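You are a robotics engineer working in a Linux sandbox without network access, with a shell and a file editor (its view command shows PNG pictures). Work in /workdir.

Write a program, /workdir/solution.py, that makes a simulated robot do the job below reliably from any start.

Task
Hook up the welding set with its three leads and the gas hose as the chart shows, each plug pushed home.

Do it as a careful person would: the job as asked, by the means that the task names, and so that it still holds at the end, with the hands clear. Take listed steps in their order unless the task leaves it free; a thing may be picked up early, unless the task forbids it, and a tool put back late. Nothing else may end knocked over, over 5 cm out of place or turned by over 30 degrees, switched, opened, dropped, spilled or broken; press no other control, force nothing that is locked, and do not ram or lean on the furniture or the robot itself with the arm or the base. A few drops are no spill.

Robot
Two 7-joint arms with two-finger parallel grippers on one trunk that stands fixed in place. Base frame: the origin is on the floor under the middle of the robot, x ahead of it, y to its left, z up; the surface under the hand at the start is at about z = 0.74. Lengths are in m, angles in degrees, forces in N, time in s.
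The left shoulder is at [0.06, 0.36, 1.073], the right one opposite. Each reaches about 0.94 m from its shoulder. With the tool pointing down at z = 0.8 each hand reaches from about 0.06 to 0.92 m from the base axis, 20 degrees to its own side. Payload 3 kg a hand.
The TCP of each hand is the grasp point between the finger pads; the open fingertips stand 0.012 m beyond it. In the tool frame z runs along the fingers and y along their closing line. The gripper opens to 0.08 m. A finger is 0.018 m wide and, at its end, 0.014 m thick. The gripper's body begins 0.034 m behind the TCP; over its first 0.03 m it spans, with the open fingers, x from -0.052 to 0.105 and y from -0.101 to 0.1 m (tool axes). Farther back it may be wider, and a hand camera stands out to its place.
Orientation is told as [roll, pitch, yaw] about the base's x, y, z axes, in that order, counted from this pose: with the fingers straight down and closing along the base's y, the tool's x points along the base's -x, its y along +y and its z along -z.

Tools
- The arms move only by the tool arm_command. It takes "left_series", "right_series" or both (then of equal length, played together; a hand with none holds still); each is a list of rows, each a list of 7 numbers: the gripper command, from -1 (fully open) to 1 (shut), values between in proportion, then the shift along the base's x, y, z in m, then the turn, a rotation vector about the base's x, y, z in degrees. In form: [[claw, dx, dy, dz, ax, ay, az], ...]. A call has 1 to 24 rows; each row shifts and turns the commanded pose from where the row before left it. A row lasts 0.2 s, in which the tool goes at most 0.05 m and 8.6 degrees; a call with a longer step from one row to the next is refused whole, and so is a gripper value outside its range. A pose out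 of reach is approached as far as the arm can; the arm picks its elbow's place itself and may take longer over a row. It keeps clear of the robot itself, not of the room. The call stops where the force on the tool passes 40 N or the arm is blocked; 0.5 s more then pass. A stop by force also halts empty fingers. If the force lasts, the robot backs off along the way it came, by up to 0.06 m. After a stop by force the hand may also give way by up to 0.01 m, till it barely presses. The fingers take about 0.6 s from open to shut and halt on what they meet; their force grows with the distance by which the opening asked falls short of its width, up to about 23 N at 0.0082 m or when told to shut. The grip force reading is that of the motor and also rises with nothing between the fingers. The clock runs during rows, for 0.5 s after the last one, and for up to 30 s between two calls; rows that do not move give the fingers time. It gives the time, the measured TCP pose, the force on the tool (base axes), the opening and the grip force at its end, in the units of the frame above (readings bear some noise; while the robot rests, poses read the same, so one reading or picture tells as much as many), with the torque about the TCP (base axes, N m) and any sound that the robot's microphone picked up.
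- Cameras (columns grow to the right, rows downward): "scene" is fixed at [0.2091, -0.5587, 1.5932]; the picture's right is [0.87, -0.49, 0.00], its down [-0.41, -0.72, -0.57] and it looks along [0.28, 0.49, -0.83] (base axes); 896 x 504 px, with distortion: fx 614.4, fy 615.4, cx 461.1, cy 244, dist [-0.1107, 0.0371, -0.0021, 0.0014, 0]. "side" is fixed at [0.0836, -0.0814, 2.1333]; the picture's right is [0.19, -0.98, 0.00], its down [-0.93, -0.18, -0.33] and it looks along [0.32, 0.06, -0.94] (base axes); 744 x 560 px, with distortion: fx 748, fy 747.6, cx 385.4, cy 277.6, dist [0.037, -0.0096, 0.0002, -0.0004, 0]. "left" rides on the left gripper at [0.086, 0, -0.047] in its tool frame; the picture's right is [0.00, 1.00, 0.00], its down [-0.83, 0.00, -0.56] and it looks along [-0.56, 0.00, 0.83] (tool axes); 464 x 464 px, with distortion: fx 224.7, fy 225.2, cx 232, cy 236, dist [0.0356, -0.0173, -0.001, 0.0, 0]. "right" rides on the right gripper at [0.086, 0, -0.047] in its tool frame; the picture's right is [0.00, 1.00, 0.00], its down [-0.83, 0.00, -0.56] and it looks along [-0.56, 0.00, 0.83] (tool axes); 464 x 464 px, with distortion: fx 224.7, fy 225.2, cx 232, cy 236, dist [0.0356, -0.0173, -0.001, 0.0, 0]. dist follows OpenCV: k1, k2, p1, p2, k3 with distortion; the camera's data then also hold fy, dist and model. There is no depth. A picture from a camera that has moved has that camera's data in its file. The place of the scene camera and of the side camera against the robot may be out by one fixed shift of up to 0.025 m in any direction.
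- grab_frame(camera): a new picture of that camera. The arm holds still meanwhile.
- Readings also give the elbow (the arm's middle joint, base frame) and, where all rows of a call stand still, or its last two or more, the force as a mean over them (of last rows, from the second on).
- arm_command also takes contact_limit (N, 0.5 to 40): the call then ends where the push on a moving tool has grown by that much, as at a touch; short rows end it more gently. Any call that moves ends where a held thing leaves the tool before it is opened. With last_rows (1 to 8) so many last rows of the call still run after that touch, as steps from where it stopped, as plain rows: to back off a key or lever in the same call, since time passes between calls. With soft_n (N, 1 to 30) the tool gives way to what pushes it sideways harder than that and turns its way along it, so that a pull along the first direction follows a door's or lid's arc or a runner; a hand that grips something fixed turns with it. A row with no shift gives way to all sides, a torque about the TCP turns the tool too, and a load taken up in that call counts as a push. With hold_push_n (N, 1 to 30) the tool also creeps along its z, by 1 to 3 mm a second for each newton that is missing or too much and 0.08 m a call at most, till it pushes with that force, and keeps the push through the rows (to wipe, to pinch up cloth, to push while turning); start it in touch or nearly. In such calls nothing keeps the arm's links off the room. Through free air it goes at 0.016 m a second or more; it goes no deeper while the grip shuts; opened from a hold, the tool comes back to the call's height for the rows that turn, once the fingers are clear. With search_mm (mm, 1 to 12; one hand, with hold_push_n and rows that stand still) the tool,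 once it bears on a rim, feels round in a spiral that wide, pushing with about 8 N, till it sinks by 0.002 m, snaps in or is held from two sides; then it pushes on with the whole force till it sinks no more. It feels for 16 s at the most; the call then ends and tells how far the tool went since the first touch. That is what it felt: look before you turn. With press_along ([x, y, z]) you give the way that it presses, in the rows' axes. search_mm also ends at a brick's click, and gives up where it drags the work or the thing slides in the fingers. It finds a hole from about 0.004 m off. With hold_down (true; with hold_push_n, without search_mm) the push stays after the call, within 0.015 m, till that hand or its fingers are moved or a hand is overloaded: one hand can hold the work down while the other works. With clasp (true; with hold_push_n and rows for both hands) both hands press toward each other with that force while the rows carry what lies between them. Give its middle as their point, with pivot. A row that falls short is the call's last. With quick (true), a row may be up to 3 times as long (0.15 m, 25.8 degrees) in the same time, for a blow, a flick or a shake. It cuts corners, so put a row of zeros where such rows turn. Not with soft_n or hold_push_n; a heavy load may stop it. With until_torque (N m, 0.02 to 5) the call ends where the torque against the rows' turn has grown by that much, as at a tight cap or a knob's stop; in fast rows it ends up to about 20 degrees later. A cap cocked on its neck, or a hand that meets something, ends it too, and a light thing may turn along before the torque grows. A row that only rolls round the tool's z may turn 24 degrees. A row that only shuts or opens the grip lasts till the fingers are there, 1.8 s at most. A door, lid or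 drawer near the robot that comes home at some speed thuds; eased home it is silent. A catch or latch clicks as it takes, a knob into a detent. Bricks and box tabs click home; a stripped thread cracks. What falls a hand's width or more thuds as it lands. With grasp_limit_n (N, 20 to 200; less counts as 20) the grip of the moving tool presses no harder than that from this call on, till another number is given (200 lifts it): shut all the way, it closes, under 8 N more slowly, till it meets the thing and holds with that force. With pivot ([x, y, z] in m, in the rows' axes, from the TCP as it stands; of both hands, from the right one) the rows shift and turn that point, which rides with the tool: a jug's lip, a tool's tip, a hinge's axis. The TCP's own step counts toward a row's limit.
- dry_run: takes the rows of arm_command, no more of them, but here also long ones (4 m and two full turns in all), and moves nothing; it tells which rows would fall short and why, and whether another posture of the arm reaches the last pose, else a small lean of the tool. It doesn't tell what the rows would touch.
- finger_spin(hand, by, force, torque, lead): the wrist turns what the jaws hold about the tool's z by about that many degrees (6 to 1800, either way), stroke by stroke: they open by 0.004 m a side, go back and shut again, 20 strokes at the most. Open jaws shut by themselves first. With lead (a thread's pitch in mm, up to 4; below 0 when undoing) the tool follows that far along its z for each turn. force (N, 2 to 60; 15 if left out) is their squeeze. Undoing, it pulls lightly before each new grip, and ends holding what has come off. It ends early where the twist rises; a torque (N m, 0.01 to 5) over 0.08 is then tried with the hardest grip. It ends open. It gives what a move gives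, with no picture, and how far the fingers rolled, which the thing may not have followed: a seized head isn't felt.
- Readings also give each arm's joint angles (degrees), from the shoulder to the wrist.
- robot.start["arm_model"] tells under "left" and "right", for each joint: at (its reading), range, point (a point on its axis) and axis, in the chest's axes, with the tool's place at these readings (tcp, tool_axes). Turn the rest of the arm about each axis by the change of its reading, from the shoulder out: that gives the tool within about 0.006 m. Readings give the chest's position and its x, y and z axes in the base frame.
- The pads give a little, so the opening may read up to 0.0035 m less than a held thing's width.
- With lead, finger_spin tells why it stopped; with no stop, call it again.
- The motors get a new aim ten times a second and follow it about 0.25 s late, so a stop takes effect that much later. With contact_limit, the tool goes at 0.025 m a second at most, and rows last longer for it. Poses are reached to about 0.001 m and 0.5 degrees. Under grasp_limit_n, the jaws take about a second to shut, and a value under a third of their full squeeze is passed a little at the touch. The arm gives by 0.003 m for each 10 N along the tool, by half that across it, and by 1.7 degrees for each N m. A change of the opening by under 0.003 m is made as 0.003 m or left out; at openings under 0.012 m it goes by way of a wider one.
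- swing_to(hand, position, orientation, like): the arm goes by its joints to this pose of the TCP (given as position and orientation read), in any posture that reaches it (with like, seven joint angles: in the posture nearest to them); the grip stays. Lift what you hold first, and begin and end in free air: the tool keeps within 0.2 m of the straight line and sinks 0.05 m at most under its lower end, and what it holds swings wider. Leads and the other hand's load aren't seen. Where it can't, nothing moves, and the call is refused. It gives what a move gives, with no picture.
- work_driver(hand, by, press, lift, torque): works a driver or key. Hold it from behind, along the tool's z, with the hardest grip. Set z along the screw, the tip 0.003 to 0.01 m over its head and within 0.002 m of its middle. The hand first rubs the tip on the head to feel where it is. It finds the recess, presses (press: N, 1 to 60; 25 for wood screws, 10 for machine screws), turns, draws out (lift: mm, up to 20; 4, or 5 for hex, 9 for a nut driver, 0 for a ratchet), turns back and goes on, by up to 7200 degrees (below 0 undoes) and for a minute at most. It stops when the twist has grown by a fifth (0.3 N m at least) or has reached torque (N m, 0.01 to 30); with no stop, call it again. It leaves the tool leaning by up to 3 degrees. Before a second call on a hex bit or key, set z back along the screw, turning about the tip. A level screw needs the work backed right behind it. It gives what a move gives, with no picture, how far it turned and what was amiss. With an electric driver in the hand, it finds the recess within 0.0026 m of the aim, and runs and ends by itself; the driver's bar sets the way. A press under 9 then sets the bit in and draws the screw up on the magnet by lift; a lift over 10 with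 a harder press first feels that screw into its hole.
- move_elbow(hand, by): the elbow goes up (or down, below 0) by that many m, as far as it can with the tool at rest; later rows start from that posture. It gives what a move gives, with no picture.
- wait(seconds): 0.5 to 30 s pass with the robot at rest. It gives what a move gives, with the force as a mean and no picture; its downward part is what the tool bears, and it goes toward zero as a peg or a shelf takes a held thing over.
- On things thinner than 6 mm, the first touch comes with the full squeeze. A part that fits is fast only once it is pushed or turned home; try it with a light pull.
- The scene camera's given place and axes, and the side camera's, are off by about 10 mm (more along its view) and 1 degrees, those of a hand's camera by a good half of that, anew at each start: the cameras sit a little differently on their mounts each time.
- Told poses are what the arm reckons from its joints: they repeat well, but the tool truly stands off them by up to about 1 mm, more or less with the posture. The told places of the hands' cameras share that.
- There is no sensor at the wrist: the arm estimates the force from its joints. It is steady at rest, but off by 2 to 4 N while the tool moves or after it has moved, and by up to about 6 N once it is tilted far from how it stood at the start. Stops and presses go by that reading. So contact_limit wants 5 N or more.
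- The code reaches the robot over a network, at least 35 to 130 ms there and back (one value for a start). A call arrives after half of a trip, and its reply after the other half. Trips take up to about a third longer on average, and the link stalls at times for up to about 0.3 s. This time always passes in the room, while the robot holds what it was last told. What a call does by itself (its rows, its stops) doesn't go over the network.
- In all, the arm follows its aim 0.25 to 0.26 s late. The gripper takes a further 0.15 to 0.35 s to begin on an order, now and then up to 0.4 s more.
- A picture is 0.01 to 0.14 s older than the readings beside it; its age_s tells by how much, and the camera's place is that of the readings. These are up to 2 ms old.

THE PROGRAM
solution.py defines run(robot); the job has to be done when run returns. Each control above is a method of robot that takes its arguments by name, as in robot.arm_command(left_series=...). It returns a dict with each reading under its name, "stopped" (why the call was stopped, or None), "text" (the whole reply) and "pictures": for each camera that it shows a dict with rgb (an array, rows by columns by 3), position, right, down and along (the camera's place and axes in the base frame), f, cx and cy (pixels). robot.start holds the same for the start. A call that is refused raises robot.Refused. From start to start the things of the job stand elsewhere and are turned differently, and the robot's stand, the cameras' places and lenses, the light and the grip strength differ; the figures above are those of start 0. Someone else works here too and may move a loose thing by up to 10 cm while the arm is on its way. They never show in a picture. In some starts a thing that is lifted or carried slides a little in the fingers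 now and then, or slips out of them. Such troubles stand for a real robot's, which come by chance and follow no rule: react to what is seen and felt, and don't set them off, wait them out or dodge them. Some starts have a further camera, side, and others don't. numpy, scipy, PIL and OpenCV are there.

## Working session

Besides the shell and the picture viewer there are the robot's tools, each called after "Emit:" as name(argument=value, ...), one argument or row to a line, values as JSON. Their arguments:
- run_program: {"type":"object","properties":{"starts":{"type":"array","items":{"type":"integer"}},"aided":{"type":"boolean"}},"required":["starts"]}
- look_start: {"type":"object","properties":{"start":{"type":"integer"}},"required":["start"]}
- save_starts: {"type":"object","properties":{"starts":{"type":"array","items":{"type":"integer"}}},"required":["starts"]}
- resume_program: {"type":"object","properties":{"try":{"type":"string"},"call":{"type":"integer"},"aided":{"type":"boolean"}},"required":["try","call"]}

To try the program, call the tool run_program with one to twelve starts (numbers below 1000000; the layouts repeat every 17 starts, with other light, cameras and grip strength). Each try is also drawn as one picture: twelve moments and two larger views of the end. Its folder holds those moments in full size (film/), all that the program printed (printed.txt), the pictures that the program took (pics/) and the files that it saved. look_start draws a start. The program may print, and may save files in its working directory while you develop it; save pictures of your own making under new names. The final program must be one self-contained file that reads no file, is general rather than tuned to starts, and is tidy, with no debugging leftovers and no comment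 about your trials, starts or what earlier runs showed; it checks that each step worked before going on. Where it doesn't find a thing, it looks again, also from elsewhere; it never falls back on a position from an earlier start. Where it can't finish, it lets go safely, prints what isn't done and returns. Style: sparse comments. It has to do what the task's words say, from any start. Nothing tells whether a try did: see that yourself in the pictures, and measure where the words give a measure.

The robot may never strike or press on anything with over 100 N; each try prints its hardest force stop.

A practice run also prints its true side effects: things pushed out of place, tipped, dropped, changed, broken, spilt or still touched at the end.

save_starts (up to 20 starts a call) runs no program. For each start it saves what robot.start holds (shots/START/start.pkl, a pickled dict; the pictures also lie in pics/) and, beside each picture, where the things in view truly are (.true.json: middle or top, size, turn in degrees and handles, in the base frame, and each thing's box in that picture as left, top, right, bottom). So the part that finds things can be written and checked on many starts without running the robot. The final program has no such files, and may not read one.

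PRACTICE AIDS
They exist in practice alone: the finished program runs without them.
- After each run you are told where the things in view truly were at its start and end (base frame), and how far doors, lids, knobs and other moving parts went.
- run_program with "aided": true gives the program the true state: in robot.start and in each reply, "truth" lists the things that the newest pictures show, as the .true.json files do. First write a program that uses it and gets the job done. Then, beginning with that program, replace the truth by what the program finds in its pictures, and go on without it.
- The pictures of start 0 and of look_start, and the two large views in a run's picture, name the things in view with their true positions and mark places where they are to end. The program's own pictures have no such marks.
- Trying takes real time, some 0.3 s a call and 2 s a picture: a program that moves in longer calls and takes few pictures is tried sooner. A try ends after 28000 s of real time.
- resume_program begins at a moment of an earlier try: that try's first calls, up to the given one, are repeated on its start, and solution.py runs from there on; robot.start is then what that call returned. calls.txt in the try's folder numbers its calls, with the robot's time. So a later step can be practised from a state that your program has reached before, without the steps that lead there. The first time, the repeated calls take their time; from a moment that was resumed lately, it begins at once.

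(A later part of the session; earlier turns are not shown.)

```bash
cd /workdir && cat src/a_base.py src/b_sockets.py src/b2_chart.py src/c_leads.py src/e_arms.py
```

```text
"""Hooks up the welding set: both plugs of each lead go into the sockets that the chart gives them."""
import itertools
import math
from collections import Counter

import cv2
import numpy as np
from scipy import ndimage
from scipy.optimize import least_squares
from scipy.signal import find_peaks
from scipy.spatial.transform import Rotation

HANDS = ("left", "right")
SIDE = {"left": 1.0, "right": -1.0}
OTHER = {"left": "right", "right": "left"}
DOWN = np.diag([-1.0, 1.0, -1.0])
UP = np.array([0.0, 0.0, 1.0])
COLOURS = ("black", "red", "yellow", "blue")
TABLE_Z = 0.74
SOCKET_RISE = 0.05


def unit(v):
    return np.asarray(v, float) / np.linalg.norm(v)


def turn(axis, degrees):
    return Rotation.from_rotvec(unit(axis) * degrees, degrees=True).as_matrix()


def twist_between(axes, goal_axes):
    return Rotation.from_matrix(goal_axes @ axes.T).as_rotvec(degrees=True)


def attitude(yaw=0.0, tilt=0.0, lean=0.0):
    """Tool axes: fingers tilted ahead by tilt, hand leaning to the left by lean, all turned by yaw."""
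    return turn(UP, yaw) @ turn((1, 0, 0), -lean) @ turn((0, 1, 0), -tilt) @ DOWN


def heading(yaw):
    return np.array([math.cos(math.radians(yaw)), math.sin(math.radians(yaw)), 0.0])


def yaw_of(v):
    return math.degrees(math.atan2(v[1], v[0]))


def ramp(value, low, high):
    return np.clip((value - low) / (high - low), 0, 1)


def near(points, middle, radius):
    return points[np.linalg.norm(points - middle, axis=1) < radius]


def grid(xs, ys, zs):
    return np.stack(np.meshgrid(xs, ys, zs, indexing="ij"), -1)


class View:
    """An undistorted picture with its camera; mount is the camera's offset (shift, turn) in its own axes."""

    def __init__(self, picture, hand, mount):
        self.hand = hand
        self.focal = picture["f"]
        self.lens = np.array([[picture["f"], 0, picture["cx"]], [0, picture.get("fy", picture["f"]), picture["cy"]], [0, 0, 1]])
        rgb = np.ascontiguousarray(picture["rgb"])
        self.size = rgb.shape[1::-1]
        maps = cv2.initUndistortRectifyMap(self.lens, np.array(picture.get("dist", np.zeros(5)), float), None,
                                           self.lens, self.size, cv2.CV_32FC1)
        self.rgb = cv2.remap(rgb, *maps, cv2.INTER_CUBIC, borderMode=cv2.BORDER_REPLICATE)
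        self.told_place = np.array(picture["position"], float)
        u, _, vt = np.linalg.svd(np.array([picture["right"], picture["down"], picture["along"]], float).T)
        self.told_axes = u @ vt
        self.remount(mount)

    def remount(self, mount):
        self.place = self.told_place + self.told_axes @ mount[:3]
        self.axes = self.told_axes @ Rotation.from_rotvec(mount[3:]).as_matrix()

    def project(self, points):
        q = (np.asarray(points, float) - self.place) @ (self.axes @ self.lens.T)
        return np.where(q[..., 2:] > 1e-3, q[..., :2] / np.maximum(q[..., 2:], 1e-3), -1e3)

    def rays(self):
        cols, rows = np.meshgrid(np.arange(self.size[0]), np.arange(self.size[1]))
        return np.stack([cols, rows, np.ones_like(cols)], -1) @ (self.axes @ np.linalg.inv(self.lens)).T

    def shows(self, pixels, margin=0):
        return ((pixels >= margin) & (pixels <= np.array(self.size) - 1 - margin)).all(-1)

    def sample(self, image, points):
        pixels = self.project(points).astype(np.float32)
        return cv2.remap(image, pixels[..., 0], pixels[..., 1], cv2.INTER_LINEAR)


# Sockets: a brass ring inside a printed white ring

RING_RADIUS, BRASS_RADIUS, HOLE_RADII = 0.0159, 0.0097, (0.0042, 0.0064)
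AHEAD = np.array([1.0, 0.0, 0.0])


def socket_pattern(step, blur, hole):
    half = int(round(0.0185 / step))
    fine = (np.arange(-half * 4 - 1.5, half * 4 + 2)) * step / 4
    radius = np.hypot(*np.meshgrid(fine, fine))
    pattern = ((np.abs(radius - RING_RADIUS) < 0.00065) | ((radius > hole) & (radius < BRASS_RADIUS)))
    pattern = cv2.resize(pattern.astype(np.float32), (2 * half + 1,) * 2, interpolation=cv2.INTER_AREA)
    return cv2.GaussianBlur(pattern, (0, 0), blur / step)


def panel_grid(middle, normal, across, upward):
    left = np.cross(UP, normal)
    return middle + across[None, :, None] * left + upward[:, None, None] * UP


def brightness(view):
    return view.rgb[..., :2].astype(np.float32).mean(-1)


def centre_socket(view, guess, normal, reach):
    """Match quality and picture position of the socket that is expected near guess."""
    step, pixel = 0.0005, view.project(guess)
    if not view.shows(pixel, 12):
        return 0.0, pixel
    blur = 0.7 * np.linalg.norm(guess - view.place) / view.focal
    patterns = [socket_pattern(step, blur, hole) for hole in HOLE_RADII]
    half = len(patterns[0]) // 2 + int(reach / step)
    span = np.arange(-half, half + 1) * step
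    patch = view.sample(brightness(view), panel_grid(guess, normal, span, span))
    match = max((cv2.matchTemplate(patch, pattern, cv2.TM_CCOEFF_NORMED) for pattern in patterns), key=np.max)
    row, col = np.unravel_index(match.argmax(), match.shape)
    if not (0 < row < len(match) - 1 and 0 < col < len(match) - 1):
        return 0.0, pixel
    offset = []
    for index, (a, b, c) in ((col, match[row, col - 1:col + 2]), (row, match[row - 1:row + 2, col])):
        offset.append((index - len(match) // 2 + 0.5 * (a - c) / min(a - 2 * b + c, -1e-9)) * step)
    point = panel_grid(guess, normal, np.array(offset[:1]), np.array(offset[1:]))[0, 0]
    return float(match[row, col]), view.project(point)


def spot_sockets(view, nearest, farthest):
    """Rough places of the sockets in a picture that lie between these x."""
    step, height, gray = 0.00125, TABLE_Z + SOCKET_RISE, brightness(view)
    xs, ys = np.arange(nearest, farthest, 0.002), np.arange(-0.4, 0.4, step)
    scores = []
    for x in xs:
        middle = np.array([x, view.place[1], height])
        pattern = socket_pattern(step, 0.8 * np.linalg.norm(middle - view.place) / view.focal, np.mean(HOLE_RADII))
        span = (np.arange(len(pattern)) - len(pattern) // 2) * step
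        strip = view.sample(gray, panel_grid(middle, AHEAD, ys, span))
        scores.append(np.pad(cv2.matchTemplate(strip, pattern, cv2.TM_CCOEFF_NORMED)[0], len(pattern) // 2))
    scores = np.array(scores)
    peaks = (scores == ndimage.maximum_filter(scores, (19, 29))) & (scores > 0.6)
    rough = [np.array([xs[i], view.place[1] + ys[j], height]) for i, j in zip(*np.nonzero(peaks))]
    return [point for point in rough if centre_socket(view, point, AHEAD, 0.003)[0] > 0.78]


def merge_sockets(points):
    """Sightings merged into one row, from left to right."""
    points = np.array(points)
    points = points[np.abs(points[:, 0] - np.median(points[:, 0])) < 0.045]
    points = points[np.argsort(-points[:, 1])]
    groups = np.split(points, np.nonzero(-np.diff(points[:, 1]) > 0.025)[0] + 1)
    return np.array([np.median(group, 0) for group in groups])


def row_normal(sockets):
    slope = np.polyfit(sockets[:, 1], sockets[:, 0], 1)[0]
    return unit([1.0, -slope, 0.0])


def adjust(views, sockets):
    """Fits the sockets' places and both cameras' mounts to all sightings; keeps the sockets that were seen often."""
    mounts = {hand: np.zeros(6) for hand in HANDS}
    spread = np.array([0.006] * 3 + [0.012] * 3)
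    for reach, least in ((0.016, 0.7), (0.004, 0.82)):
        normal = AHEAD if reach > 0.01 else row_normal(sockets)
        seen = []
        for view in views:
            view.remount(mounts[view.hand])
            found = [(k, *centre_socket(view, socket, normal, reach)) for k, socket in enumerate(sockets)]
            found = [(k, pixel) for k, quality, pixel in found if quality > least]
            if found:
                seen.append((view, [k for k, _ in found], np.array([pixel for _, pixel in found])))
        first = sockets

        def errors(values):
            points = values[12:].reshape(-1, 3)
            parts = [values[:6] / spread, values[6:12] / spread, (points - first).ravel() / 0.03]
            for view, which, pixels in seen:
                view.remount(values[:6] if view.hand == HANDS[0] else values[6:12])
                scale = np.linalg.norm(points[which] - view.place, axis=1)[:, None] / view.focal
                parts.append(((view.project(points[which]) - pixels) / (0.3 + 0.0004 / scale)).ravel())
            return np.concatenate(parts)

        start = np.concatenate([mounts[hand] for hand in HANDS] + [sockets.ravel()])
        fit = least_squares(errors, start, loss="soft_l1", f_scale=2.0, x_scale=0.001)
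        mounts = dict(zip(HANDS, (fit.x[:6], fit.x[6:12])))
        sockets = fit.x[12:].reshape(-1, 3)
    sightings = Counter(k for _, which, _ in seen for k in which)
    log('sockets', sockets, sightings, np.sqrt(np.mean(fit.fun ** 2)), mounts)  #dev
    return sockets[[sightings[k] >= 4 for k in range(len(sockets))]], mounts


# Chart: one coloured stroke under each socket's name, spaced like the sockets

def ink_name(tint):
    red, green, blue = np.log(tint + 0.05)
    strengths = {"red": red - green, "yellow": green - blue, "blue": blue - red, "black": 0.35}
    return max(strengths, key=strengths.get)


def read_chart(view, sockets):
    """The colour of the lead for each socket, or None."""
    middle = sockets.mean(0)
    sheet = grid([middle[0] + 0.25], middle[1] + np.arange(0.35, -0.35, -0.001), middle[2] + np.arange(0.1, 0.45, 0.002))
    picture = view.sample(view.rgb, sheet[0].swapaxes(0, 1)).astype(np.float32) + 4
    tints = picture / cv2.morphologyEx(picture, cv2.MORPH_CLOSE, np.ones((1, 21), np.uint8))
    spacing = (sockets[:, 1] - sockets[0, 1]) / (sockets[-1, 1] - sockets[0, 1])
    votes = Counter()
    for row in tints:
        columns, _ = find_peaks(1 - row.min(1), height=0.45, prominence=0.3, distance=9)
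        names = [ink_name(row[column]) for column in columns]
        for first in range(len(columns) - len(sockets) + 1):
            spots, wiring = columns[first:first + len(sockets)], tuple(names[first:first + len(sockets)])
            fits = np.abs((spots - spots[0]) / (spots[-1] - spots[0]) - spacing).max() < 0.04
            if fits and sorted(wiring) == sorted(COLOURS * 2):
                votes[wiring] += 1
    return next((wiring for wiring, count in votes.most_common(1) if count >= 3), None)


# Leads: colour against the bench top, carved out in space; plugs by their outline

PLUG_RADIUS = {"black": 0.010, "red": 0.010, "yellow": 0.0095, "blue": 0.0085}
PIN_LENGTH = {"black": 0.014, "red": 0.014, "yellow": 0.011, "blue": 0.015}
BODY_LENGTH, PLUG_LENGTH, CABLE_RADIUS = 0.0325, 0.0425, 0.0035
FINGER_SLOPE, EDGE = 0.26, 0.0014
CELL, BENCH_DEPTH = 0.002, 0.29


def disc(radius):
    return cv2.getStructuringElement(cv2.MORPH_ELLIPSE, (2 * radius + 1,) * 2)


def bench_colour(view, panel):
    zone = grid(panel.x - np.arange(0.02, 0.25, 0.005), panel.y + np.arange(-0.45, 0.45, 0.005), [TABLE_Z])[:, :, 0]
    pixels = view.project(zone)
    seen = view.shows(pixels, 2) & (pixels[..., 1] < view.lens[1, 2] + FINGER_SLOPE * view.focal)
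    return np.median(view.sample(view.rgb, zone)[seen], 0) if seen.any() else np.median(view.rgb, (0, 1))


def paint(view, panel):
    """Adds to a view how much each pixel shows of each lead, and where it surely shows none."""
    level = np.log(cv2.GaussianBlur(view.rgb.astype(np.float32), (0, 0), 0.6) + 2) - np.log(bench_colour(view, panel) + 2)
    warm, cool, light = level[..., 0] - level[..., 1], level[..., 2] - level[..., 1], level[..., 1]
    red = ramp(warm, 0.2, 0.55)
    yellow = ramp(-cool, 0.2, 0.55) * (1 - red)
    grey = ramp(cool - warm - 0.2 * light, 0.17, 0.41) * ramp(-light, -0.05, 0.1) * (1 - red) * (1 - yellow)
    blue = ramp(cool - warm + 0.3 * light, 0.45, 0.85)
    fringe = cv2.dilate(blue, disc(2))
    blue, black = np.maximum(blue, fringe * ramp(cool - warm, 0.2, 0.6)), grey * (1 - fringe)
    clear = 1 - np.clip(red + yellow + blue + black, 0, 1)
    rays = view.rays()
    ground_x = view.place[0] + rays[..., 0] * (TABLE_Z - view.place[2]) / np.minimum(rays[..., 2], -1e-3)
    on_bench = np.abs(ground_x - panel.x + BENCH_DEPTH / 2) < BENCH_DEPTH / 2
    wood = ((clear > 0.7) & (np.hypot(warm, cool) < 0.2) & on_bench).astype(np.uint8)
    backed = cv2.morphologyEx(cv2.morphologyEx(wood, cv2.MORPH_OPEN, disc(2)), cv2.MORPH_CLOSE, disc(30))
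    free = (np.arange(len(rays)) < view.lens[1, 2] + FINGER_SLOPE * view.focal)[:, None]
    shares = (np.dstack([black * backed * (ground_x > panel.x - BENCH_DEPTH), red, yellow, blue]) * free[..., None]).astype(np.float32)
    view.leads, view.clear = shares * backed[..., None], (clear * free).astype(np.float32)
    view.signed = {colour: shares[..., k] - view.clear for k, colour in enumerate(COLOURS)}
    return view


def carve(views, panel):
    """For each colour the cells that all pictures agree its lead fills, and the cells' origin."""
    origin = np.array([panel.x - 0.36, panel.y - 0.52, TABLE_Z + 0.003])
    shape = (180, 520, 45)
    filled = np.zeros((len(COLOURS),) + shape, bool)
    for level in range(shape[2]):
        votes, doubts = np.zeros(shape[:2] + (len(COLOURS),), np.float32), np.zeros(shape[:2], np.float32)
        for view in views:
            plane = np.array([[0, CELL, 0], [CELL, 0, 0], origin + level * CELL * UP - view.place]).T
            warp = dict(M=view.lens @ view.axes.T @ plane, dsize=shape[1::-1], flags=cv2.INTER_LINEAR | cv2.WARP_INVERSE_MAP)
            votes += cv2.warpPerspective(view.leads, **warp)
            doubts += cv2.warpPerspective(view.clear, **warp)
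        filled[..., level] = np.moveaxis(votes > 1.7 + 4 * doubts[..., None], -1, 0)
    for cells in filled:
        labels, _ = ndimage.label(cells, np.ones((3, 3, 3)))
        cells &= (np.bincount(labels.ravel()) >= 60)[labels]
    return dict(zip(COLOURS, filled)), origin


class Plug:
    """face is the middle of the body's front, way points along the pin."""

    def __init__(self, colour, face, way, quality=0.0):
        self.colour, self.face, self.way, self.quality = colour, face, way, quality
        self.middle = face - way * BODY_LENGTH / 2
        self.yaw, self.pitch = yaw_of(way), math.degrees(math.asin(way[2]))


def outline(radius, faces, ways, eye):
    """Points on the plugs' outlines as seen from eye, and the outward directions there."""
    sight = faces - ways * BODY_LENGTH / 2 - eye
    sight /= np.linalg.norm(sight, axis=1)[:, None]
    across = np.cross(ways, sight)
    across /= np.linalg.norm(across, axis=1)[:, None]
    onward = np.cross(sight, across)
    rim = np.cross(across, ways) * -np.sign(np.sum(ways * sight, 1))[:, None]
    spots, outward = [], []
    for side in (across, -across):
        for back in np.linspace(0.002, BODY_LENGTH, 6):
            spots.append(faces - back * ways + radius * side)
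            outward.append(side)
        for angle in (0.6, 0.8, 1.0):
            spots.append(faces + radius * (math.cos(angle) * side + math.sin(angle) * rim))
            outward.append(onward)
        for angle in (0.35, 0.7):
            normal = math.cos(angle) * side - math.sin(angle) * onward
            spots.append(faces - BODY_LENGTH * ways + radius * normal)
            outward.append(normal)
    return np.stack(spots, 1), np.stack(outward, 1)


def match_plugs(views, colour, faces, ways):
    """How well each of these plug poses fits the pictures, up to about 1."""
    spine = faces[:, None] + ways[:, None] * np.array([-0.01, -0.025, -0.043, -0.049, -0.055, 0.021, 0.026])[:, None]
    total, known = np.zeros(len(faces)), np.zeros(len(faces))
    for view in views:
        spots, outward = outline(PLUG_RADIUS[colour], faces, ways, view.place)
        inside = view.sample(view.signed[colour], np.hstack([spots - EDGE * outward, spine[:, :5]]))
        outside = view.sample(view.signed[colour], np.hstack([spots + EDGE * outward, spine[:, 5:]]))
        total += inside.sum(1) - outside.sum(1)
        known += np.abs(inside).sum(1) + np.abs(outside).sum(1)
    return total / (0.75 * known + 0.25 * known.max() + 10)


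def fit_plug(views, colour, middle, yaw, pitch=0.0, spread=(0.004, 15.0)):
    """The plug pose near this one that fits the pictures best."""
    random = np.random.default_rng(0)
    mean = np.array([*middle, yaw, pitch])
    scatter = np.diag(np.array([spread[0]] * 3 + [spread[1]] * 2) ** 2)
    for _ in range(14):
        tries = random.multivariate_normal(mean, scatter, 160)
        tries[0] = mean
        turned, raised = np.radians(tries[:, 3]), np.radians(tries[:, 4])
        ways = np.c_[np.cos(turned) * np.cos(raised), np.sin(turned) * np.cos(raised), np.sin(raised)]
        faces = tries[:, :3] + ways * BODY_LENGTH / 2
        scores = match_plugs(views, colour, faces, ways)
        best = tries[np.argsort(-scores)[:24]]
        scatter = 0.25 * scatter + 0.75 * (best - mean).T @ (best - mean) / len(best)
        mean = best.mean(0)
    return Plug(colour, faces[0], ways[0], float(scores[0]))


def settled(plug, panel):
    """A plug whose front seems to rest on the bench, put exactly there."""
    rest = panel.bench + PLUG_RADIUS[plug.colour]
    if plug.face[2] > rest + 0.0035:
        return plug
    way = plug.way if plug.pitch < -6 and plug.middle[2] > rest + 0.001 else heading(plug.yaw)
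    return Plug(plug.colour, np.array([*plug.face[:2], rest]), way, plug.quality)


def spread_out(plugs, count):
    """The best of these plugs that do not overlap."""
    chosen = []
    for plug in sorted(plugs, key=lambda plug: -plug.quality):
        if len(chosen) < count and all(np.linalg.norm(plug.middle - other.middle) > 0.018 for other in chosen):
            chosen.append(plug)
    return chosen


def split_lump(views, colour, spots):
    """Plugs that lie too close together to stand out singly, tried at these spots in all directions."""
    random = np.random.default_rng(0)
    middles = random.choice(spots, 4000) + random.uniform(-CELL, CELL, (4000, 3))
    ways = np.array([heading(yaw) for yaw in random.uniform(-180, 180, 4000)])
    faces = middles + ways * BODY_LENGTH / 2
    guesses = [Plug(colour, *guess) for guess in zip(faces, ways, match_plugs(views, colour, faces, ways))]
    return [fit_plug(views, colour, guess.middle, guess.yaw + flip, spread=(0.002, 8.0))
            for guess in spread_out(guesses, 3) for flip in (0, 180)]


def find_plugs(views, colour, cells, origin, filled, least):
    """The plugs of a lead that fit the pictures at least so well, but for those in the filled sockets."""
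    def loose(middle):
        return all(np.linalg.norm(middle + 0.025 * AHEAD - socket) > 0.022 for socket in filled)

    bulk = ndimage.gaussian_filter(cells[::2, ::2, ::2].astype(np.float32), 0.005 / (2 * CELL), mode="constant")
    peaks = np.argwhere((bulk == ndimage.maximum_filter(bulk, 11)) & (bulk > 0.3))
    middles = [origin + peak * 2 * CELL for peak in sorted(peaks, key=lambda index: -bulk[tuple(index)])]
    points, solid, found = origin + np.argwhere(cells) * CELL, origin + np.argwhere(bulk > 0.5) * 2 * CELL, []
    for middle in list(filter(loose, middles))[:6]:
        yaw = yaw_of(np.linalg.eigh(np.cov(near(points, middle, 0.03)[:, :2].T))[1][:, -1])
        seeing = [view for view in views if view.shows(view.project(middle))]
        fits = [fit_plug(seeing, colour, middle, yaw + flip) for flip in (0, 180)]
        lump = near(solid, middle, 0.04)
        if len(lump) > 20 and max(fit.quality for fit in fits) < 0.72:
            fits += split_lump(seeing, colour, lump)
        found += [fit for fit in fits if fit.quality > least and loose(fit.middle)]
    return spread_out(found, 2 - len(filled))


def fills(points, socket):
    """Whether a lead's points make up a plug's body right before this socket."""
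    ahead, aside = np.abs(points[:, 0] - socket[0] + 0.032), np.linalg.norm(points[:, 1:] - socket[1:], axis=1)
    return np.sum((ahead < 0.008) & (aside < 0.008)) > 220


def shows_plug(view, plug):
    shifts = grid([0], np.linspace(-0.002, 0.002, 3), np.linspace(-0.002, 0.004, 4)).reshape(-1, 3) @ turn(UP, plug.yaw).T
    quality = match_plugs([view], plug.colour, plug.face + shifts, np.tile(plug.way, (len(shifts), 1))).max()
    log('  close %.2f' % quality)  #dev
    return quality > 0.25


# Arms

PARK = np.array([0.38, 0.5, 1.12])
PARK_POSTURE = [-23, -35, 0, 150, 0, 65, -23]


class Arms:
    """Poses are pairs of TCP place and tool axes."""

    def __init__(self, robot):
        self.robot = robot
        self.state = dict(robot.start)
        self.claw = {hand: -1.0 for hand in HANDS}
        self.mount = {hand: np.zeros(6) for hand in HANDS}
        self.heard = Counter()

    def call(self, name, **arguments):
        reply = getattr(self.robot, name)(**arguments)
        self.state.update(reply)
        sounds = [line for line in reply["text"].splitlines() if "heard" in line]
        self.heard.update(sound for sound in ("snap", "pop") for line in sounds if sound in line)
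        log_call(self, name, arguments, reply)  #dev
        return reply

    def place(self, hand):
        return np.array(self.state[hand + "_position"], float)

    def axes(self, hand):
        return Rotation.from_euler("xyz", self.state[hand + "_orientation"], degrees=True).as_matrix() @ DOWN

    def force(self, hand):
        return np.array(self.state[hand + "_ft_force"], float)

    def opening(self, hand):
        return self.state[hand + "_opening"]

    def squeeze(self, hand):
        return self.state[hand + "_finger_force"]

    def at(self, hand, pose, shift=0.003, twist=2.0):
        return (np.linalg.norm(self.place(hand) - pose[0]) < shift
                and np.linalg.norm(twist_between(self.axes(hand), pose[1])) < twist)

    def rows(self, hand, poses, step):
        rows, place, axes = [], self.place(hand), self.axes(hand)
        for goal, goal_axes in poses:
            shift, twist = np.asarray(goal, float) - place, twist_between(axes, goal_axes)
            count = max(1, math.ceil(np.linalg.norm(shift) / step), math.ceil(np.linalg.norm(twist) / (180 * step)))
            rows += [[self.claw[hand], *(shift / count).tolist(), *(twist / count).tolist()]] * count
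            place, axes = np.asarray(goal, float), goal_axes
        return rows

    def rest(self, hand, count=1):
        return [[self.claw[hand]] + [0.0] * 6] * count

    def play(self, series, **options):
        """Plays rows for one hand or both; tells whether they ran to their end."""
        length = max(len(rows) for rows in series.values())
        series = {hand + "_series": rows + self.rest(hand, length - len(rows)) for hand, rows in series.items()}
        for first in range(0, length, 24):
            if self.call("arm_command", **{name: rows[first:first + 24] for name, rows in series.items()}, **options)["stopped"]:
                return False
        return True

    def follow(self, hand, poses, step=0.045, **options):
        return self.play({hand: self.rows(hand, poses, step) + self.rest(hand)}, **options)

    def feel(self, hand, poses, step, limit):
        """Moves until something pushes back; tells whether the hand got to the last pose."""
        if self.follow(hand, poses, step, contact_limit=limit) and not self.at(hand, poses[-1], 0.002, 1.0):
            self.follow(hand, poses[-1:], 0.004)
        return self.at(hand, poses[-1])

    def nudge(self, hand, shift, step):
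        return self.follow(hand, [(self.place(hand) + shift, self.axes(hand))], step)

    def move_both(self, poses):
        return self.play({hand: self.rows(hand, [pose], 0.045) + self.rest(hand) for hand, pose in poses.items()})

    def reaches(self, hand, poses):
        reply = self.robot.dry_run(**{hand + "_series": self.rows(hand, poses, 5.0)})
        log('   dry', hand, [v for k, v in reply.items() if 'short' in k])  #dev
        return not any("fall short" in key for key in reply)

    def set_jaws(self, hand, width):
        self.claw[hand] = float(np.clip(1 - width / 0.04, -1, 1))

    def jaws(self, hand, width):
        self.set_jaws(hand, width)
        self.play({hand: self.rest(hand, 4)})

    def park(self, *hands):
        """Takes the hands high up to their sides and the arms to their easy posture."""
        poses = {hand: (PARK * (1, SIDE[hand], 1), DOWN) for hand in hands}
        for hand in hands:
            self.set_jaws(hand, 0.08)
        self.move_both(poses)
        for hand in hands:
            off = np.abs(np.array(self.state[hand + "_joint angles"]) - PARK_POSTURE).max()
            if off > 20 or not self.at(hand, poses[hand], 0.01, 5.0):
                try:
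                    self.call("swing_to", hand=hand, position=poses[hand][0].tolist(), orientation=[0, 0, 0], like=PARK_POSTURE)
                except self.robot.Refused:
                    pass

    def look(self, hand):
        return View(self.robot.grab_frame(camera=hand)["pictures"][hand], hand, self.mount[hand])
```

```bash
cd /workdir && cat src/f_plan.py src/g_job.py src/z_dev.py src/x_1.py
```

```text
# The set, the scene and the hand's room in it

KNOB_TOPS = {1: 0.067, 3: 0.067, 4: 0.058, 6: 0.058}
CAMERA_CORNER, FINGER_CORNERS = np.array([0.095, 0, -0.046]), np.array([[0.009, 0, 0.0126], [-0.009, 0, 0.0126]])
HAND_SHAPE = np.concatenate([part.reshape(-1, 3) for part in (
    grid([-0.052], np.linspace(-0.0155, 0.0155, 3), [-0.0445, -0.06, -0.079]),
    grid(np.linspace(-0.05, -0.032, 10), np.linspace(-0.0155, 0.0155, 3), [-0.0445]),
    grid([-0.02, 0.02], np.linspace(-0.101, 0.101, 15), [-0.037]),
    grid([-0.03], np.linspace(-0.101, 0.101, 15), [-0.055, -0.075, -0.1]),
    grid([-0.009], [-0.035, 0.035], [-0.02, 0.012]))])


class Panel:
    """The welding set's front: its sockets, their leads and the blocks that the hands keep out of."""

    def __init__(self, sockets, wiring):
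        self.sockets, self.wiring = sockets, wiring
        self.spans = {colour: [k for k, other in enumerate(wiring) if other == colour] for colour in COLOURS}
        self.x, self.y, self.z = sockets.mean(0)
        self.bench = self.z - SOCKET_RISE
        blocks = [self.block(1, 6, 0.04, 0, -0.05, 0.14), self.block(0, 7, 0.05, 0, -0.05, 0.05)]
        blocks += [self.block(k, k, 0.014, 0.012, top - 0.026, top) for k, top in KNOB_TOPS.items()]
        blocks += [self.block(7, 7, 0.02, -0.015, 0, 0.12), self.block(7, 7, 0.2, 0.4, -0.05, 0.01) - (0, 0.355, 0)]
        self.blocks = np.array(blocks)

    def block(self, first, last, beside, proud, bottom, top):
        return np.array([[self.x - proud, self.sockets[last, 1] - beside, self.z + bottom],
                         [self.x + 0.3, self.sockets[first, 1] + beside, self.z + top]])

    def room(self, pose):
        """How far the hand stays off the set, and its camera off the bench."""
        place, axes = pose
        points = (place + HAND_SHAPE @ axes.T)[:, None]
        gap = np.maximum(self.blocks[:, 0] - points, points - self.blocks[:, 1]).max(-1).min()
        return min(gap, (place + axes @ CAMERA_CORNER)[2] - self.bench - 0.008)

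    def lowest(self, axes):
        """The TCP's height with the fingertips just over the bench."""
        return self.bench + 0.0012 - (FINGER_CORNERS @ axes.T)[:, 2].min()

    def encloses(self, colour, socket):
        return self.spans[colour][0] < socket < self.spans[colour][1]

    def in_loop(self, colour, point, margin=0.0):
        """Whether a point lies within the loop that this lead makes once it is plugged in."""
        left, right = self.sockets[self.spans[colour], 1]
        half = (left - right) / 2
        aside, out = abs(point[1] - right - half) / (half + margin), abs(self.x - point[0]) / (0.22 - half / 2 + margin)
        return aside ** 2.6 + out ** 2.6 < 1


class Scene:
    """What a scan showed: the leads as points, the sockets with a plug in them and the loose plugs."""

    def __init__(self, views, panel, least=0.55):
        self.views = views
        cells, origin = carve(views, panel)
        self.points = {colour: origin + np.argwhere(cells[colour]) * CELL for colour in COLOURS}
        self.plugged = {k for k, colour in enumerate(panel.wiring) if fills(self.points[colour], panel.sockets[k])}
        self.loose = []
        for colour, span in panel.spans.items():
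            filled = [panel.sockets[k] for k in span if k in self.plugged]
            for plug in find_plugs(views, colour, cells[colour], origin, filled, least) if len(filled) < 2 else []:
                inside = [k for k in span if np.linalg.norm(plug.face - panel.sockets[k]) < 0.007]
                self.plugged.update(inside)
                if not inside:
                    self.loose.append(settled(plug, panel))

    def others(self, colour):
        return np.concatenate([points for other, points in self.points.items() if other != colour])

    def on_end(self, plug):
        """Which of its lead's points belong to a plug or to the cable behind it."""
        own = self.points[plug.colour]
        along = (own - plug.face) @ plug.way
        aside = np.linalg.norm((own - plug.face - along[:, None] * plug.way) * (1, 1, 0.6), axis=1)
        inside = (aside < 0.017) & (along < 0.025) & (along > -0.1)
        for spot, _ in self.cable(plug):
            inside |= np.linalg.norm(own - spot, axis=1) < 0.012
        return inside

    def around(self, *plugs):
        """Points of everything near the first plug but these plugs' ends of their leads."""
        keep = {colour: np.ones(len(points), bool) for colour, points in self.points.items()}
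        for plug in plugs:
            keep[plug.colour] &= ~self.on_end(plug)
        return near(np.concatenate([self.points[colour][keep[colour]] for colour in COLOURS]), plugs[0].middle, 0.28)

    def cable(self, plug, steps=16):
        """Points along the cable behind a plug, 1 cm apart, each with the cable's direction towards the plug."""
        spot, way, trail = plug.face - PLUG_LENGTH * plug.way, plug.way, []
        for _ in range(steps):
            ahead = near(self.points[plug.colour], spot - 0.01 * way, 0.008)
            if len(ahead) < 8:
                break
            spot, way = ahead.mean(0), unit(way + unit(spot - ahead.mean(0)))
            trail.append((spot, way))
        return trail

    def pinned(self, plug):
        """The first other lead that hides the cable behind a plug, how many steps back and where."""
        trail = self.cable(plug) or [(plug.face - PLUG_LENGTH * plug.way, plug.way)]
        spots = ([spot for spot, _ in trail] + [trail[-1][0] - step * trail[-1][1] for step in (0.008, 0.016)])[:16]
        seen = sum(view.sample(view.leads, np.array([spots]))[0] for view in self.views)
        hidden = np.argwhere(seen > 0.25 * (seen.sum(1, keepdims=True) + 1))
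        return next(((COLOURS[k], steps, spots[steps]) for steps, k in hidden if COLOURS[k] != plug.colour), (None, 0, None))

    def twists(self):
        """Pairs of plugs whose loose leads are twisted round each other, the upper one first, and where that one is pinned."""
        ends = Counter(plug.colour for plug in self.loose)
        pins = {plug: self.pinned(plug) for plug in self.loose if ends[plug.colour] == 2}
        for upper, lower in itertools.permutations(pins, 2):
            (on_upper, far, pivot), (on_lower, close, crossing) = pins[upper], pins[lower]
            if (on_upper, on_lower) == (lower.colour, upper.colour) and far > close:
                if np.linalg.norm(crossing - upper.middle) < np.linalg.norm(pivot - upper.middle) - 0.02:
                    yield upper, lower, pivot


def backed_off(pose, distance):
    return pose[0] - distance * pose[1][:, 2], pose[1]


def between(pose, goal, share):
    spin = Rotation.from_rotvec(twist_between(pose[1], goal[1]) * share, degrees=True).as_matrix()
    return pose[0] + (goal[0] - pose[0]) * share, spin @ pose[1]


def approach(pose):
    hover = backed_off(pose, 0.065)
    return [(hover[0] + (-0.02, 0, 0.1), pose[1]), hover]


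def crowding(points, pose, width):
    """How much lead lies in the way of the fingers, and a little of how much lies under the hand."""
    x, y, z = ((points - pose[0]) @ pose[1]).T
    fingers = (np.abs(x) < 0.013) & (np.abs(y) < width / 2 + 0.016) & (z < 0.016)
    body = (np.abs(x) < 0.028) & (np.abs(y) < 0.1) & (z < -0.037)
    camera = (x > 0.028) & (x < 0.105) & (np.abs(y) < 0.022) & (z < -0.046)
    return fingers.sum() / 60 + (body.sum() + camera.sum()) / 1500


def covering(points, plug):
    """How much lead stands over a plug's front, where lifting the plug would lift it too."""
    ahead, aside, above = ((points - plug.face) @ turn(UP, plug.yaw)).T
    return np.sum((np.abs(ahead + 0.003) < 0.022) & (np.abs(aside) < 0.014) & (above > 0.018)) / 80


def crowding_along(points, pose, goal, width):
    steps = int(np.linalg.norm(goal[0] - pose[0]) / 0.02) + 1
    return max(crowding(points, between(pose, goal, step / steps), width) for step in range(1, steps + 1))


# Looking

SURVEY_POSES = [(-0.15, 0.10, 0.11, -30, 5, 0), (-0.14, 0.0, 0.08, 0, 22, 0), (-0.16, -0.10, 0.11, 30, 5, 0),
                (-0.15, -0.06, 0.11, 0, 10, -30), (-0.15, 0.06, 0.11, 0, 10, 30), (-0.10, 0.0, 0.18, 0, -15, 0)]
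SCAN_POSES = [(0.02, 0.19, -25), (-0.13, 0.10, -10), (0.0, 0.0, -25), (-0.13, -0.10, -10), (0.02, -0.19, -25)]
SCAN_SHIFTS = [(0, 0), (-0.03, 0.045), (-0.06, -0.045)]
SHOULDER, SCAN_REACH = np.array([0.06, 0.36, 1.073]), 0.68


def find_row(arms):
    """Rough places of the sockets, seen from well above the bench, or None."""
    spots = []
    for x, y, z in ((0.42, 0.17, 1.02), (0.5, 0.27, 1.02), (0.38, 0.1, 0.98)):
        for hand in HANDS:
            arms.follow(hand, [(np.array([x, y * SIDE[hand], z]), attitude(tilt=5))])
            spots += spot_sockets(arms.look(hand), 0.45, 0.85)
            arms.park(hand)
        if len(spots) >= 6 and len(merge_sockets(spots)) >= 6:
            return merge_sockets(spots)
    return None


def survey(arms, row):
    """Measures all the sockets from close by and corrects the hand cameras' mounts by them."""
    views = []
    for inward in (0.16, 0.1, 0.22):
        x, z = np.median(row[:, 0]), TABLE_Z + SOCKET_RISE
        for hand, y in zip(HANDS, (row[0, 1] - inward, row[-1, 1] + inward)):
            side = SIDE[hand]
            for dx, dy, dz, yaw, tilt, lean in SURVEY_POSES:
                arms.follow(hand, [(np.array([x + dx, y + side * dy, z + dz]), attitude(side * yaw, tilt, side * lean))])
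                views.append(arms.look(hand))
            arms.park(hand)
        for _ in range(2):
            row = merge_sockets(list(row) + [spot for view in views for spot in spot_sockets(view, x - 0.03, x + 0.03)])
            sockets, arms.mount = adjust(views, row)
            if len(sockets) == 2 * len(COLOURS):
                return sockets
    return None


def read_wiring(arms, sockets):
    middle = sockets.mean(0)
    hands = HANDS if middle[1] > 0 else HANDS[::-1]
    for (dx, dy, dz), hand in itertools.product(((-0.04, 0, 0.29), (-0.09, 0.05, 0.26), (0, -0.05, 0.32)), hands):
        arms.follow(hand, [(middle + (dx, dy, dz), attitude(tilt=45))])
        wiring = read_chart(arms.look(hand), sockets)
        arms.park(hand)
        if wiring:
            return wiring
    return None


def find_panel(arms):
    row = find_row(arms)
    sockets = None if row is None else survey(arms, row)
    wiring = None if sockets is None else read_wiring(arms, sockets)
    return Panel(sockets, wiring) if wiring else None


def within_reach(hand, place):
    outward = (place - SHOULDER * (1, SIDE[hand], 1)) * (1, 1, 0)
    return place - outward * max(0.0, 1 - SCAN_REACH / np.linalg.norm(outward))


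def scan(arms, panel, misses):
    """Pictures the bench from above; after a miss from elsewhere, and accepting plugs that show less well."""
    shift, views = SCAN_SHIFTS[misses % len(SCAN_SHIFTS)], []
    for dx, dy, tilt in SCAN_POSES:
        middle = np.array([panel.x + dx + shift[0], panel.y + dy + shift[1], panel.z + 0.17])
        poses = {hand: (within_reach(hand, middle + (0, 0.23 * SIDE[hand], 0)), attitude(tilt=tilt)) for hand in HANDS}
        if not arms.move_both(poses):
            arms.park(*HANDS)
            arms.move_both(poses)
        views += [paint(arms.look(hand), panel) for hand in HANDS]
    arms.park(*HANDS)
    return Scene(views, panel, max(0.55 - 0.06 * misses, 0.37))


# The whole job

ROUNDS = 48


def choose(arms, jobs, panel, tried):
    """The cheapest job that a hand can reach with something to spare, and that hand."""
    options = []
    for job, hand in itertools.product(jobs, HANDS):
        across = -SIDE[hand] * (job.path()[0][0][1] + panel.sockets[job.socket, 1])
        options.append((job.cost + 0.2 * across + 0.5 * tried[job.socket, hand, job.tilt], hand, job))
    options.sort(key=lambda option: option[0])
    for spare in (1.0, 0.0):
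        for _, hand, job in options[:80]:
            path = job.path()
            harder = [(place - 0.008 * spare * AHEAD, axes @ turn((0, 1, 0), -2.0 * spare)) for place, axes in path]
            if arms.reaches(hand, harder) and arms.reaches(hand, path):
                return hand, job
    return None, None


def hook_up(arms, panel, seated):
    """Looks and does the best job, over and over; keeps the sockets whose plugs are home in seated."""
    tried, misses = Counter(), 0
    for _ in range(ROUNDS):
        scene = scan(arms, panel, misses)
        log_scene(arms, scene, panel)  #dev
        seated &= scene.plugged
        if len(seated) == len(panel.sockets) or misses > 5:
            return
        planner = Planner(scene, panel, tried)
        jobs = planner.jobs([socket for socket in scene.plugged - seated if tried[Seating, socket] < 4])
        log_jobs(jobs)  #dev
        hand, job = choose(arms, jobs, panel, tried)
        if job is None:
            tried.update([(Insertion, socket) for socket in planner.targets.values()] * 2)
            misses += 1
            continue
        log('JOB', hand, job_text(job))  #dev
        pops, home = arms.heard["pop"], job.perform(arms, hand)
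        if arms.heard["pop"] > pops:
            seated.clear()
        if home:
            seated.add(job.socket)
        else:
            tried.update([(type(job), job.socket), (job.socket, hand, job.tilt), job.manner])
        log('RESULT', job.socket, job.socket in seated)  #dev
        arms.park(hand)


def run(robot):
    arms, panel, seated = Arms(robot), None, set()
    try:
        arms.park(*HANDS)
        panel = find_panel(arms)
        if panel:
            hook_up(arms, panel, seated)
    except robot.Refused as refusal:
        print("The robot refused a move:", refusal)
        for hand in HANDS:
            leave(arms, hand, 0.04)
    if panel is None:
        print("Not done: the sockets or the chart could not be made out, so nothing is plugged in.")
        return
    undone = [f"socket {k + 1} ({colour})" for k, colour in enumerate(panel.wiring) if k not in seated]
    print("Not done, from the left: " + ", ".join(undone) if undone else "All plugs are home.")
    log('END', sorted(seated))  #dev


import pickle, time, sys, os
np.set_printoptions(precision=4, suppress=True, linewidth=200)
DEV = {'calls': 0, 'scan': 0, 'log': None}
def log(*a):
    if DEV['log'] is None: DEV['log'] = open('log.txt', 'w') if 'run_offline' not in os.environ else sys.stdout
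    print(*a, file=DEV['log'], flush=True)
def log_call(arms, name, a, r):
    hands = [h for h in HANDS if h + '_series' in a] or [a.get('hand')]
    extra = [l for l in r['text'].split('\n') if l.strip() and (not l.startswith(('left', 'right', 'chest', 'time', 'stop')) or 'short' in l)]
    h = hands[0] or 'left'
    if len(hands) == 1 and (r[h + '_position'][2] < 0.9 or r['stopped']) or r['stopped'] or extra:
        log('     t%.1f' % r['time_s'], h[0], np.array(r[h + '_position']), r[h + '_orientation'], 'F', r[h + '_ft_force'], 'o', r[h + '_opening'], r[h + '_finger_force'], (r['stopped'] or '')[:95], extra or '')
def plug_text(p): return '%s %s y%.0f p%.1f q%.2f' % (p.colour, p.face.round(4), p.yaw, p.pitch, p.quality)
def job_text(j):
    if isinstance(j, Seating): return 'SEAT %d tilt %d cost %.2f' % (j.socket, j.tilt, j.cost)
    if isinstance(j, Tug): return type(j).__name__.upper() + ' %s->%d cost %.2f tilt %d at %s by %s to %s' % (plug_text(j.source), j.socket, j.cost, j.tilt, j.pose[0].round(3), (j.drawn[-1][0] - j.pose[0]).round(3), plug_text(j.moved))
    g = j.grip
    return '%s->%d cost %.2f tilt %d b%.0f twist %d w %.3f rise %.3f' % (plug_text(g.plug), j.socket, j.cost, g.tilt, g.back * 1000, g.twist, g.width, j.rise)
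def log_jobs(jobs):
    seen = []
    for j in sorted(jobs, key=lambda j: j.cost):
        key = (type(j), j.socket, id(getattr(j, 'source', None)))
        if key not in seen: seen.append(key); log('   opt', job_text(j))
def picture(scene, panel):
    xs = np.arange(panel.x + 0.02, panel.x - 0.33, -0.00125); ys = np.arange(panel.y + 0.48, panel.y - 0.48, -0.00125)
    G = grid(xs, ys, [0.76])[:, :, 0]; best = np.full(G.shape[:2], -1.0); out = np.zeros(G.shape, np.uint8)
    for v in scene.views:
        p = v.project(G); d = G - v.place; w = -d[..., 2] / np.linalg.norm(d, axis=-1)
        w[~v.shows(p, 2) | (p[..., 1] > 295)] = -2
        m = w > best; out[m] = v.sample(v.rgb, G)[m]; best[m] = w[m]
    hull = np.full(G.shape, 255, np.uint8); side = np.full((75, G.shape[1], 3), 225, np.uint8)
    px = lambda q: (np.clip((ys[0] - q[..., 1]) / 0.00125, 0, len(ys) - 2).astype(int), np.clip((xs[0] - q[..., 0]) / 0.00125, 0, len(xs) - 2).astype(int))
    COL = {'black': (60, 60, 60), 'red': (255, 0, 0), 'yellow': (220, 200, 0), 'blue': (0, 80, 255)}
    P = np.concatenate([np.c_[p, np.tile(COL[c], (len(p), 1))] for c, p in scene.points.items()]); P = P[np.argsort(P[:, 2])]
    c, r = px(P); zr = np.clip((0.833 - P[:, 2]) / 0.00125, 0, 73).astype(int); f = ramp(P[:, 2:3], 0.765, 0.785) * 0.55
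    for i in (0, 1):
        for j in (0, 1): hull[r + i, c + j] = P[:, 3:] * (1 - f) + 255 * f; side[zr + i, c + j] = P[:, 3:]
    for p in scene.loose:
        t = lambda q: tuple(map(int, px(q)))
        cv2.arrowedLine(hull, t(p.face - p.way * .04), t(p.face + p.way * .014), (0, 200, 0), 1)
        cv2.putText(hull, '%.2f' % p.quality, t(p.face + [-.02, -.012, 0]), 0, .4, (0, 120, 0), 1)
    return out[:, :, ::-1].copy(), np.vstack([hull, side])[:, :, ::-1].copy()
def log_scene(arms, scene, panel):
    k = DEV['scan']; DEV['scan'] += 1
    log('SCAN', k, 't', arms.state['time_s'], 'plugged', sorted(scene.plugged))
    for p in scene.loose: log('   loose', plug_text(p))
    a, b = picture(scene, panel); cv2.imwrite('scan%02d.jpg' % k, a); cv2.imwrite('hull%02d.png' % k, b)
    pickle.dump(dict(sockets=panel.sockets, wiring=panel.wiring, mount=arms.mount, places=[(v.hand, v.told_place) for v in scene.views], time=arms.state['time_s']), open('scan%02d.pkl' % k, 'wb'))

def resume(robot, run, k=0):
    d=pickle.load(open('/workdir/runs/%s/scan%02d.pkl'%(run,k),'rb')); A=Arms(robot); A.mount=d['mount']
    for h in HANDS: A.claw[h]=1.0 if A.state[h+'_finger_force']>10 else 1-A.opening(h)/0.04
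    return A,Panel(d['sockets'],d['wiring'])
def truth(robot,name):
    T={}
    for c in ('side','scene'):
        try:
            for t in robot.grab_frame(camera=c)['truth']:
                if t['name']==name+' plug': T[tuple(t['centre'])]=(t['centre'],t['yaw'],t['tilt'])
        except robot.Refused: pass
    return list(T.values())
```

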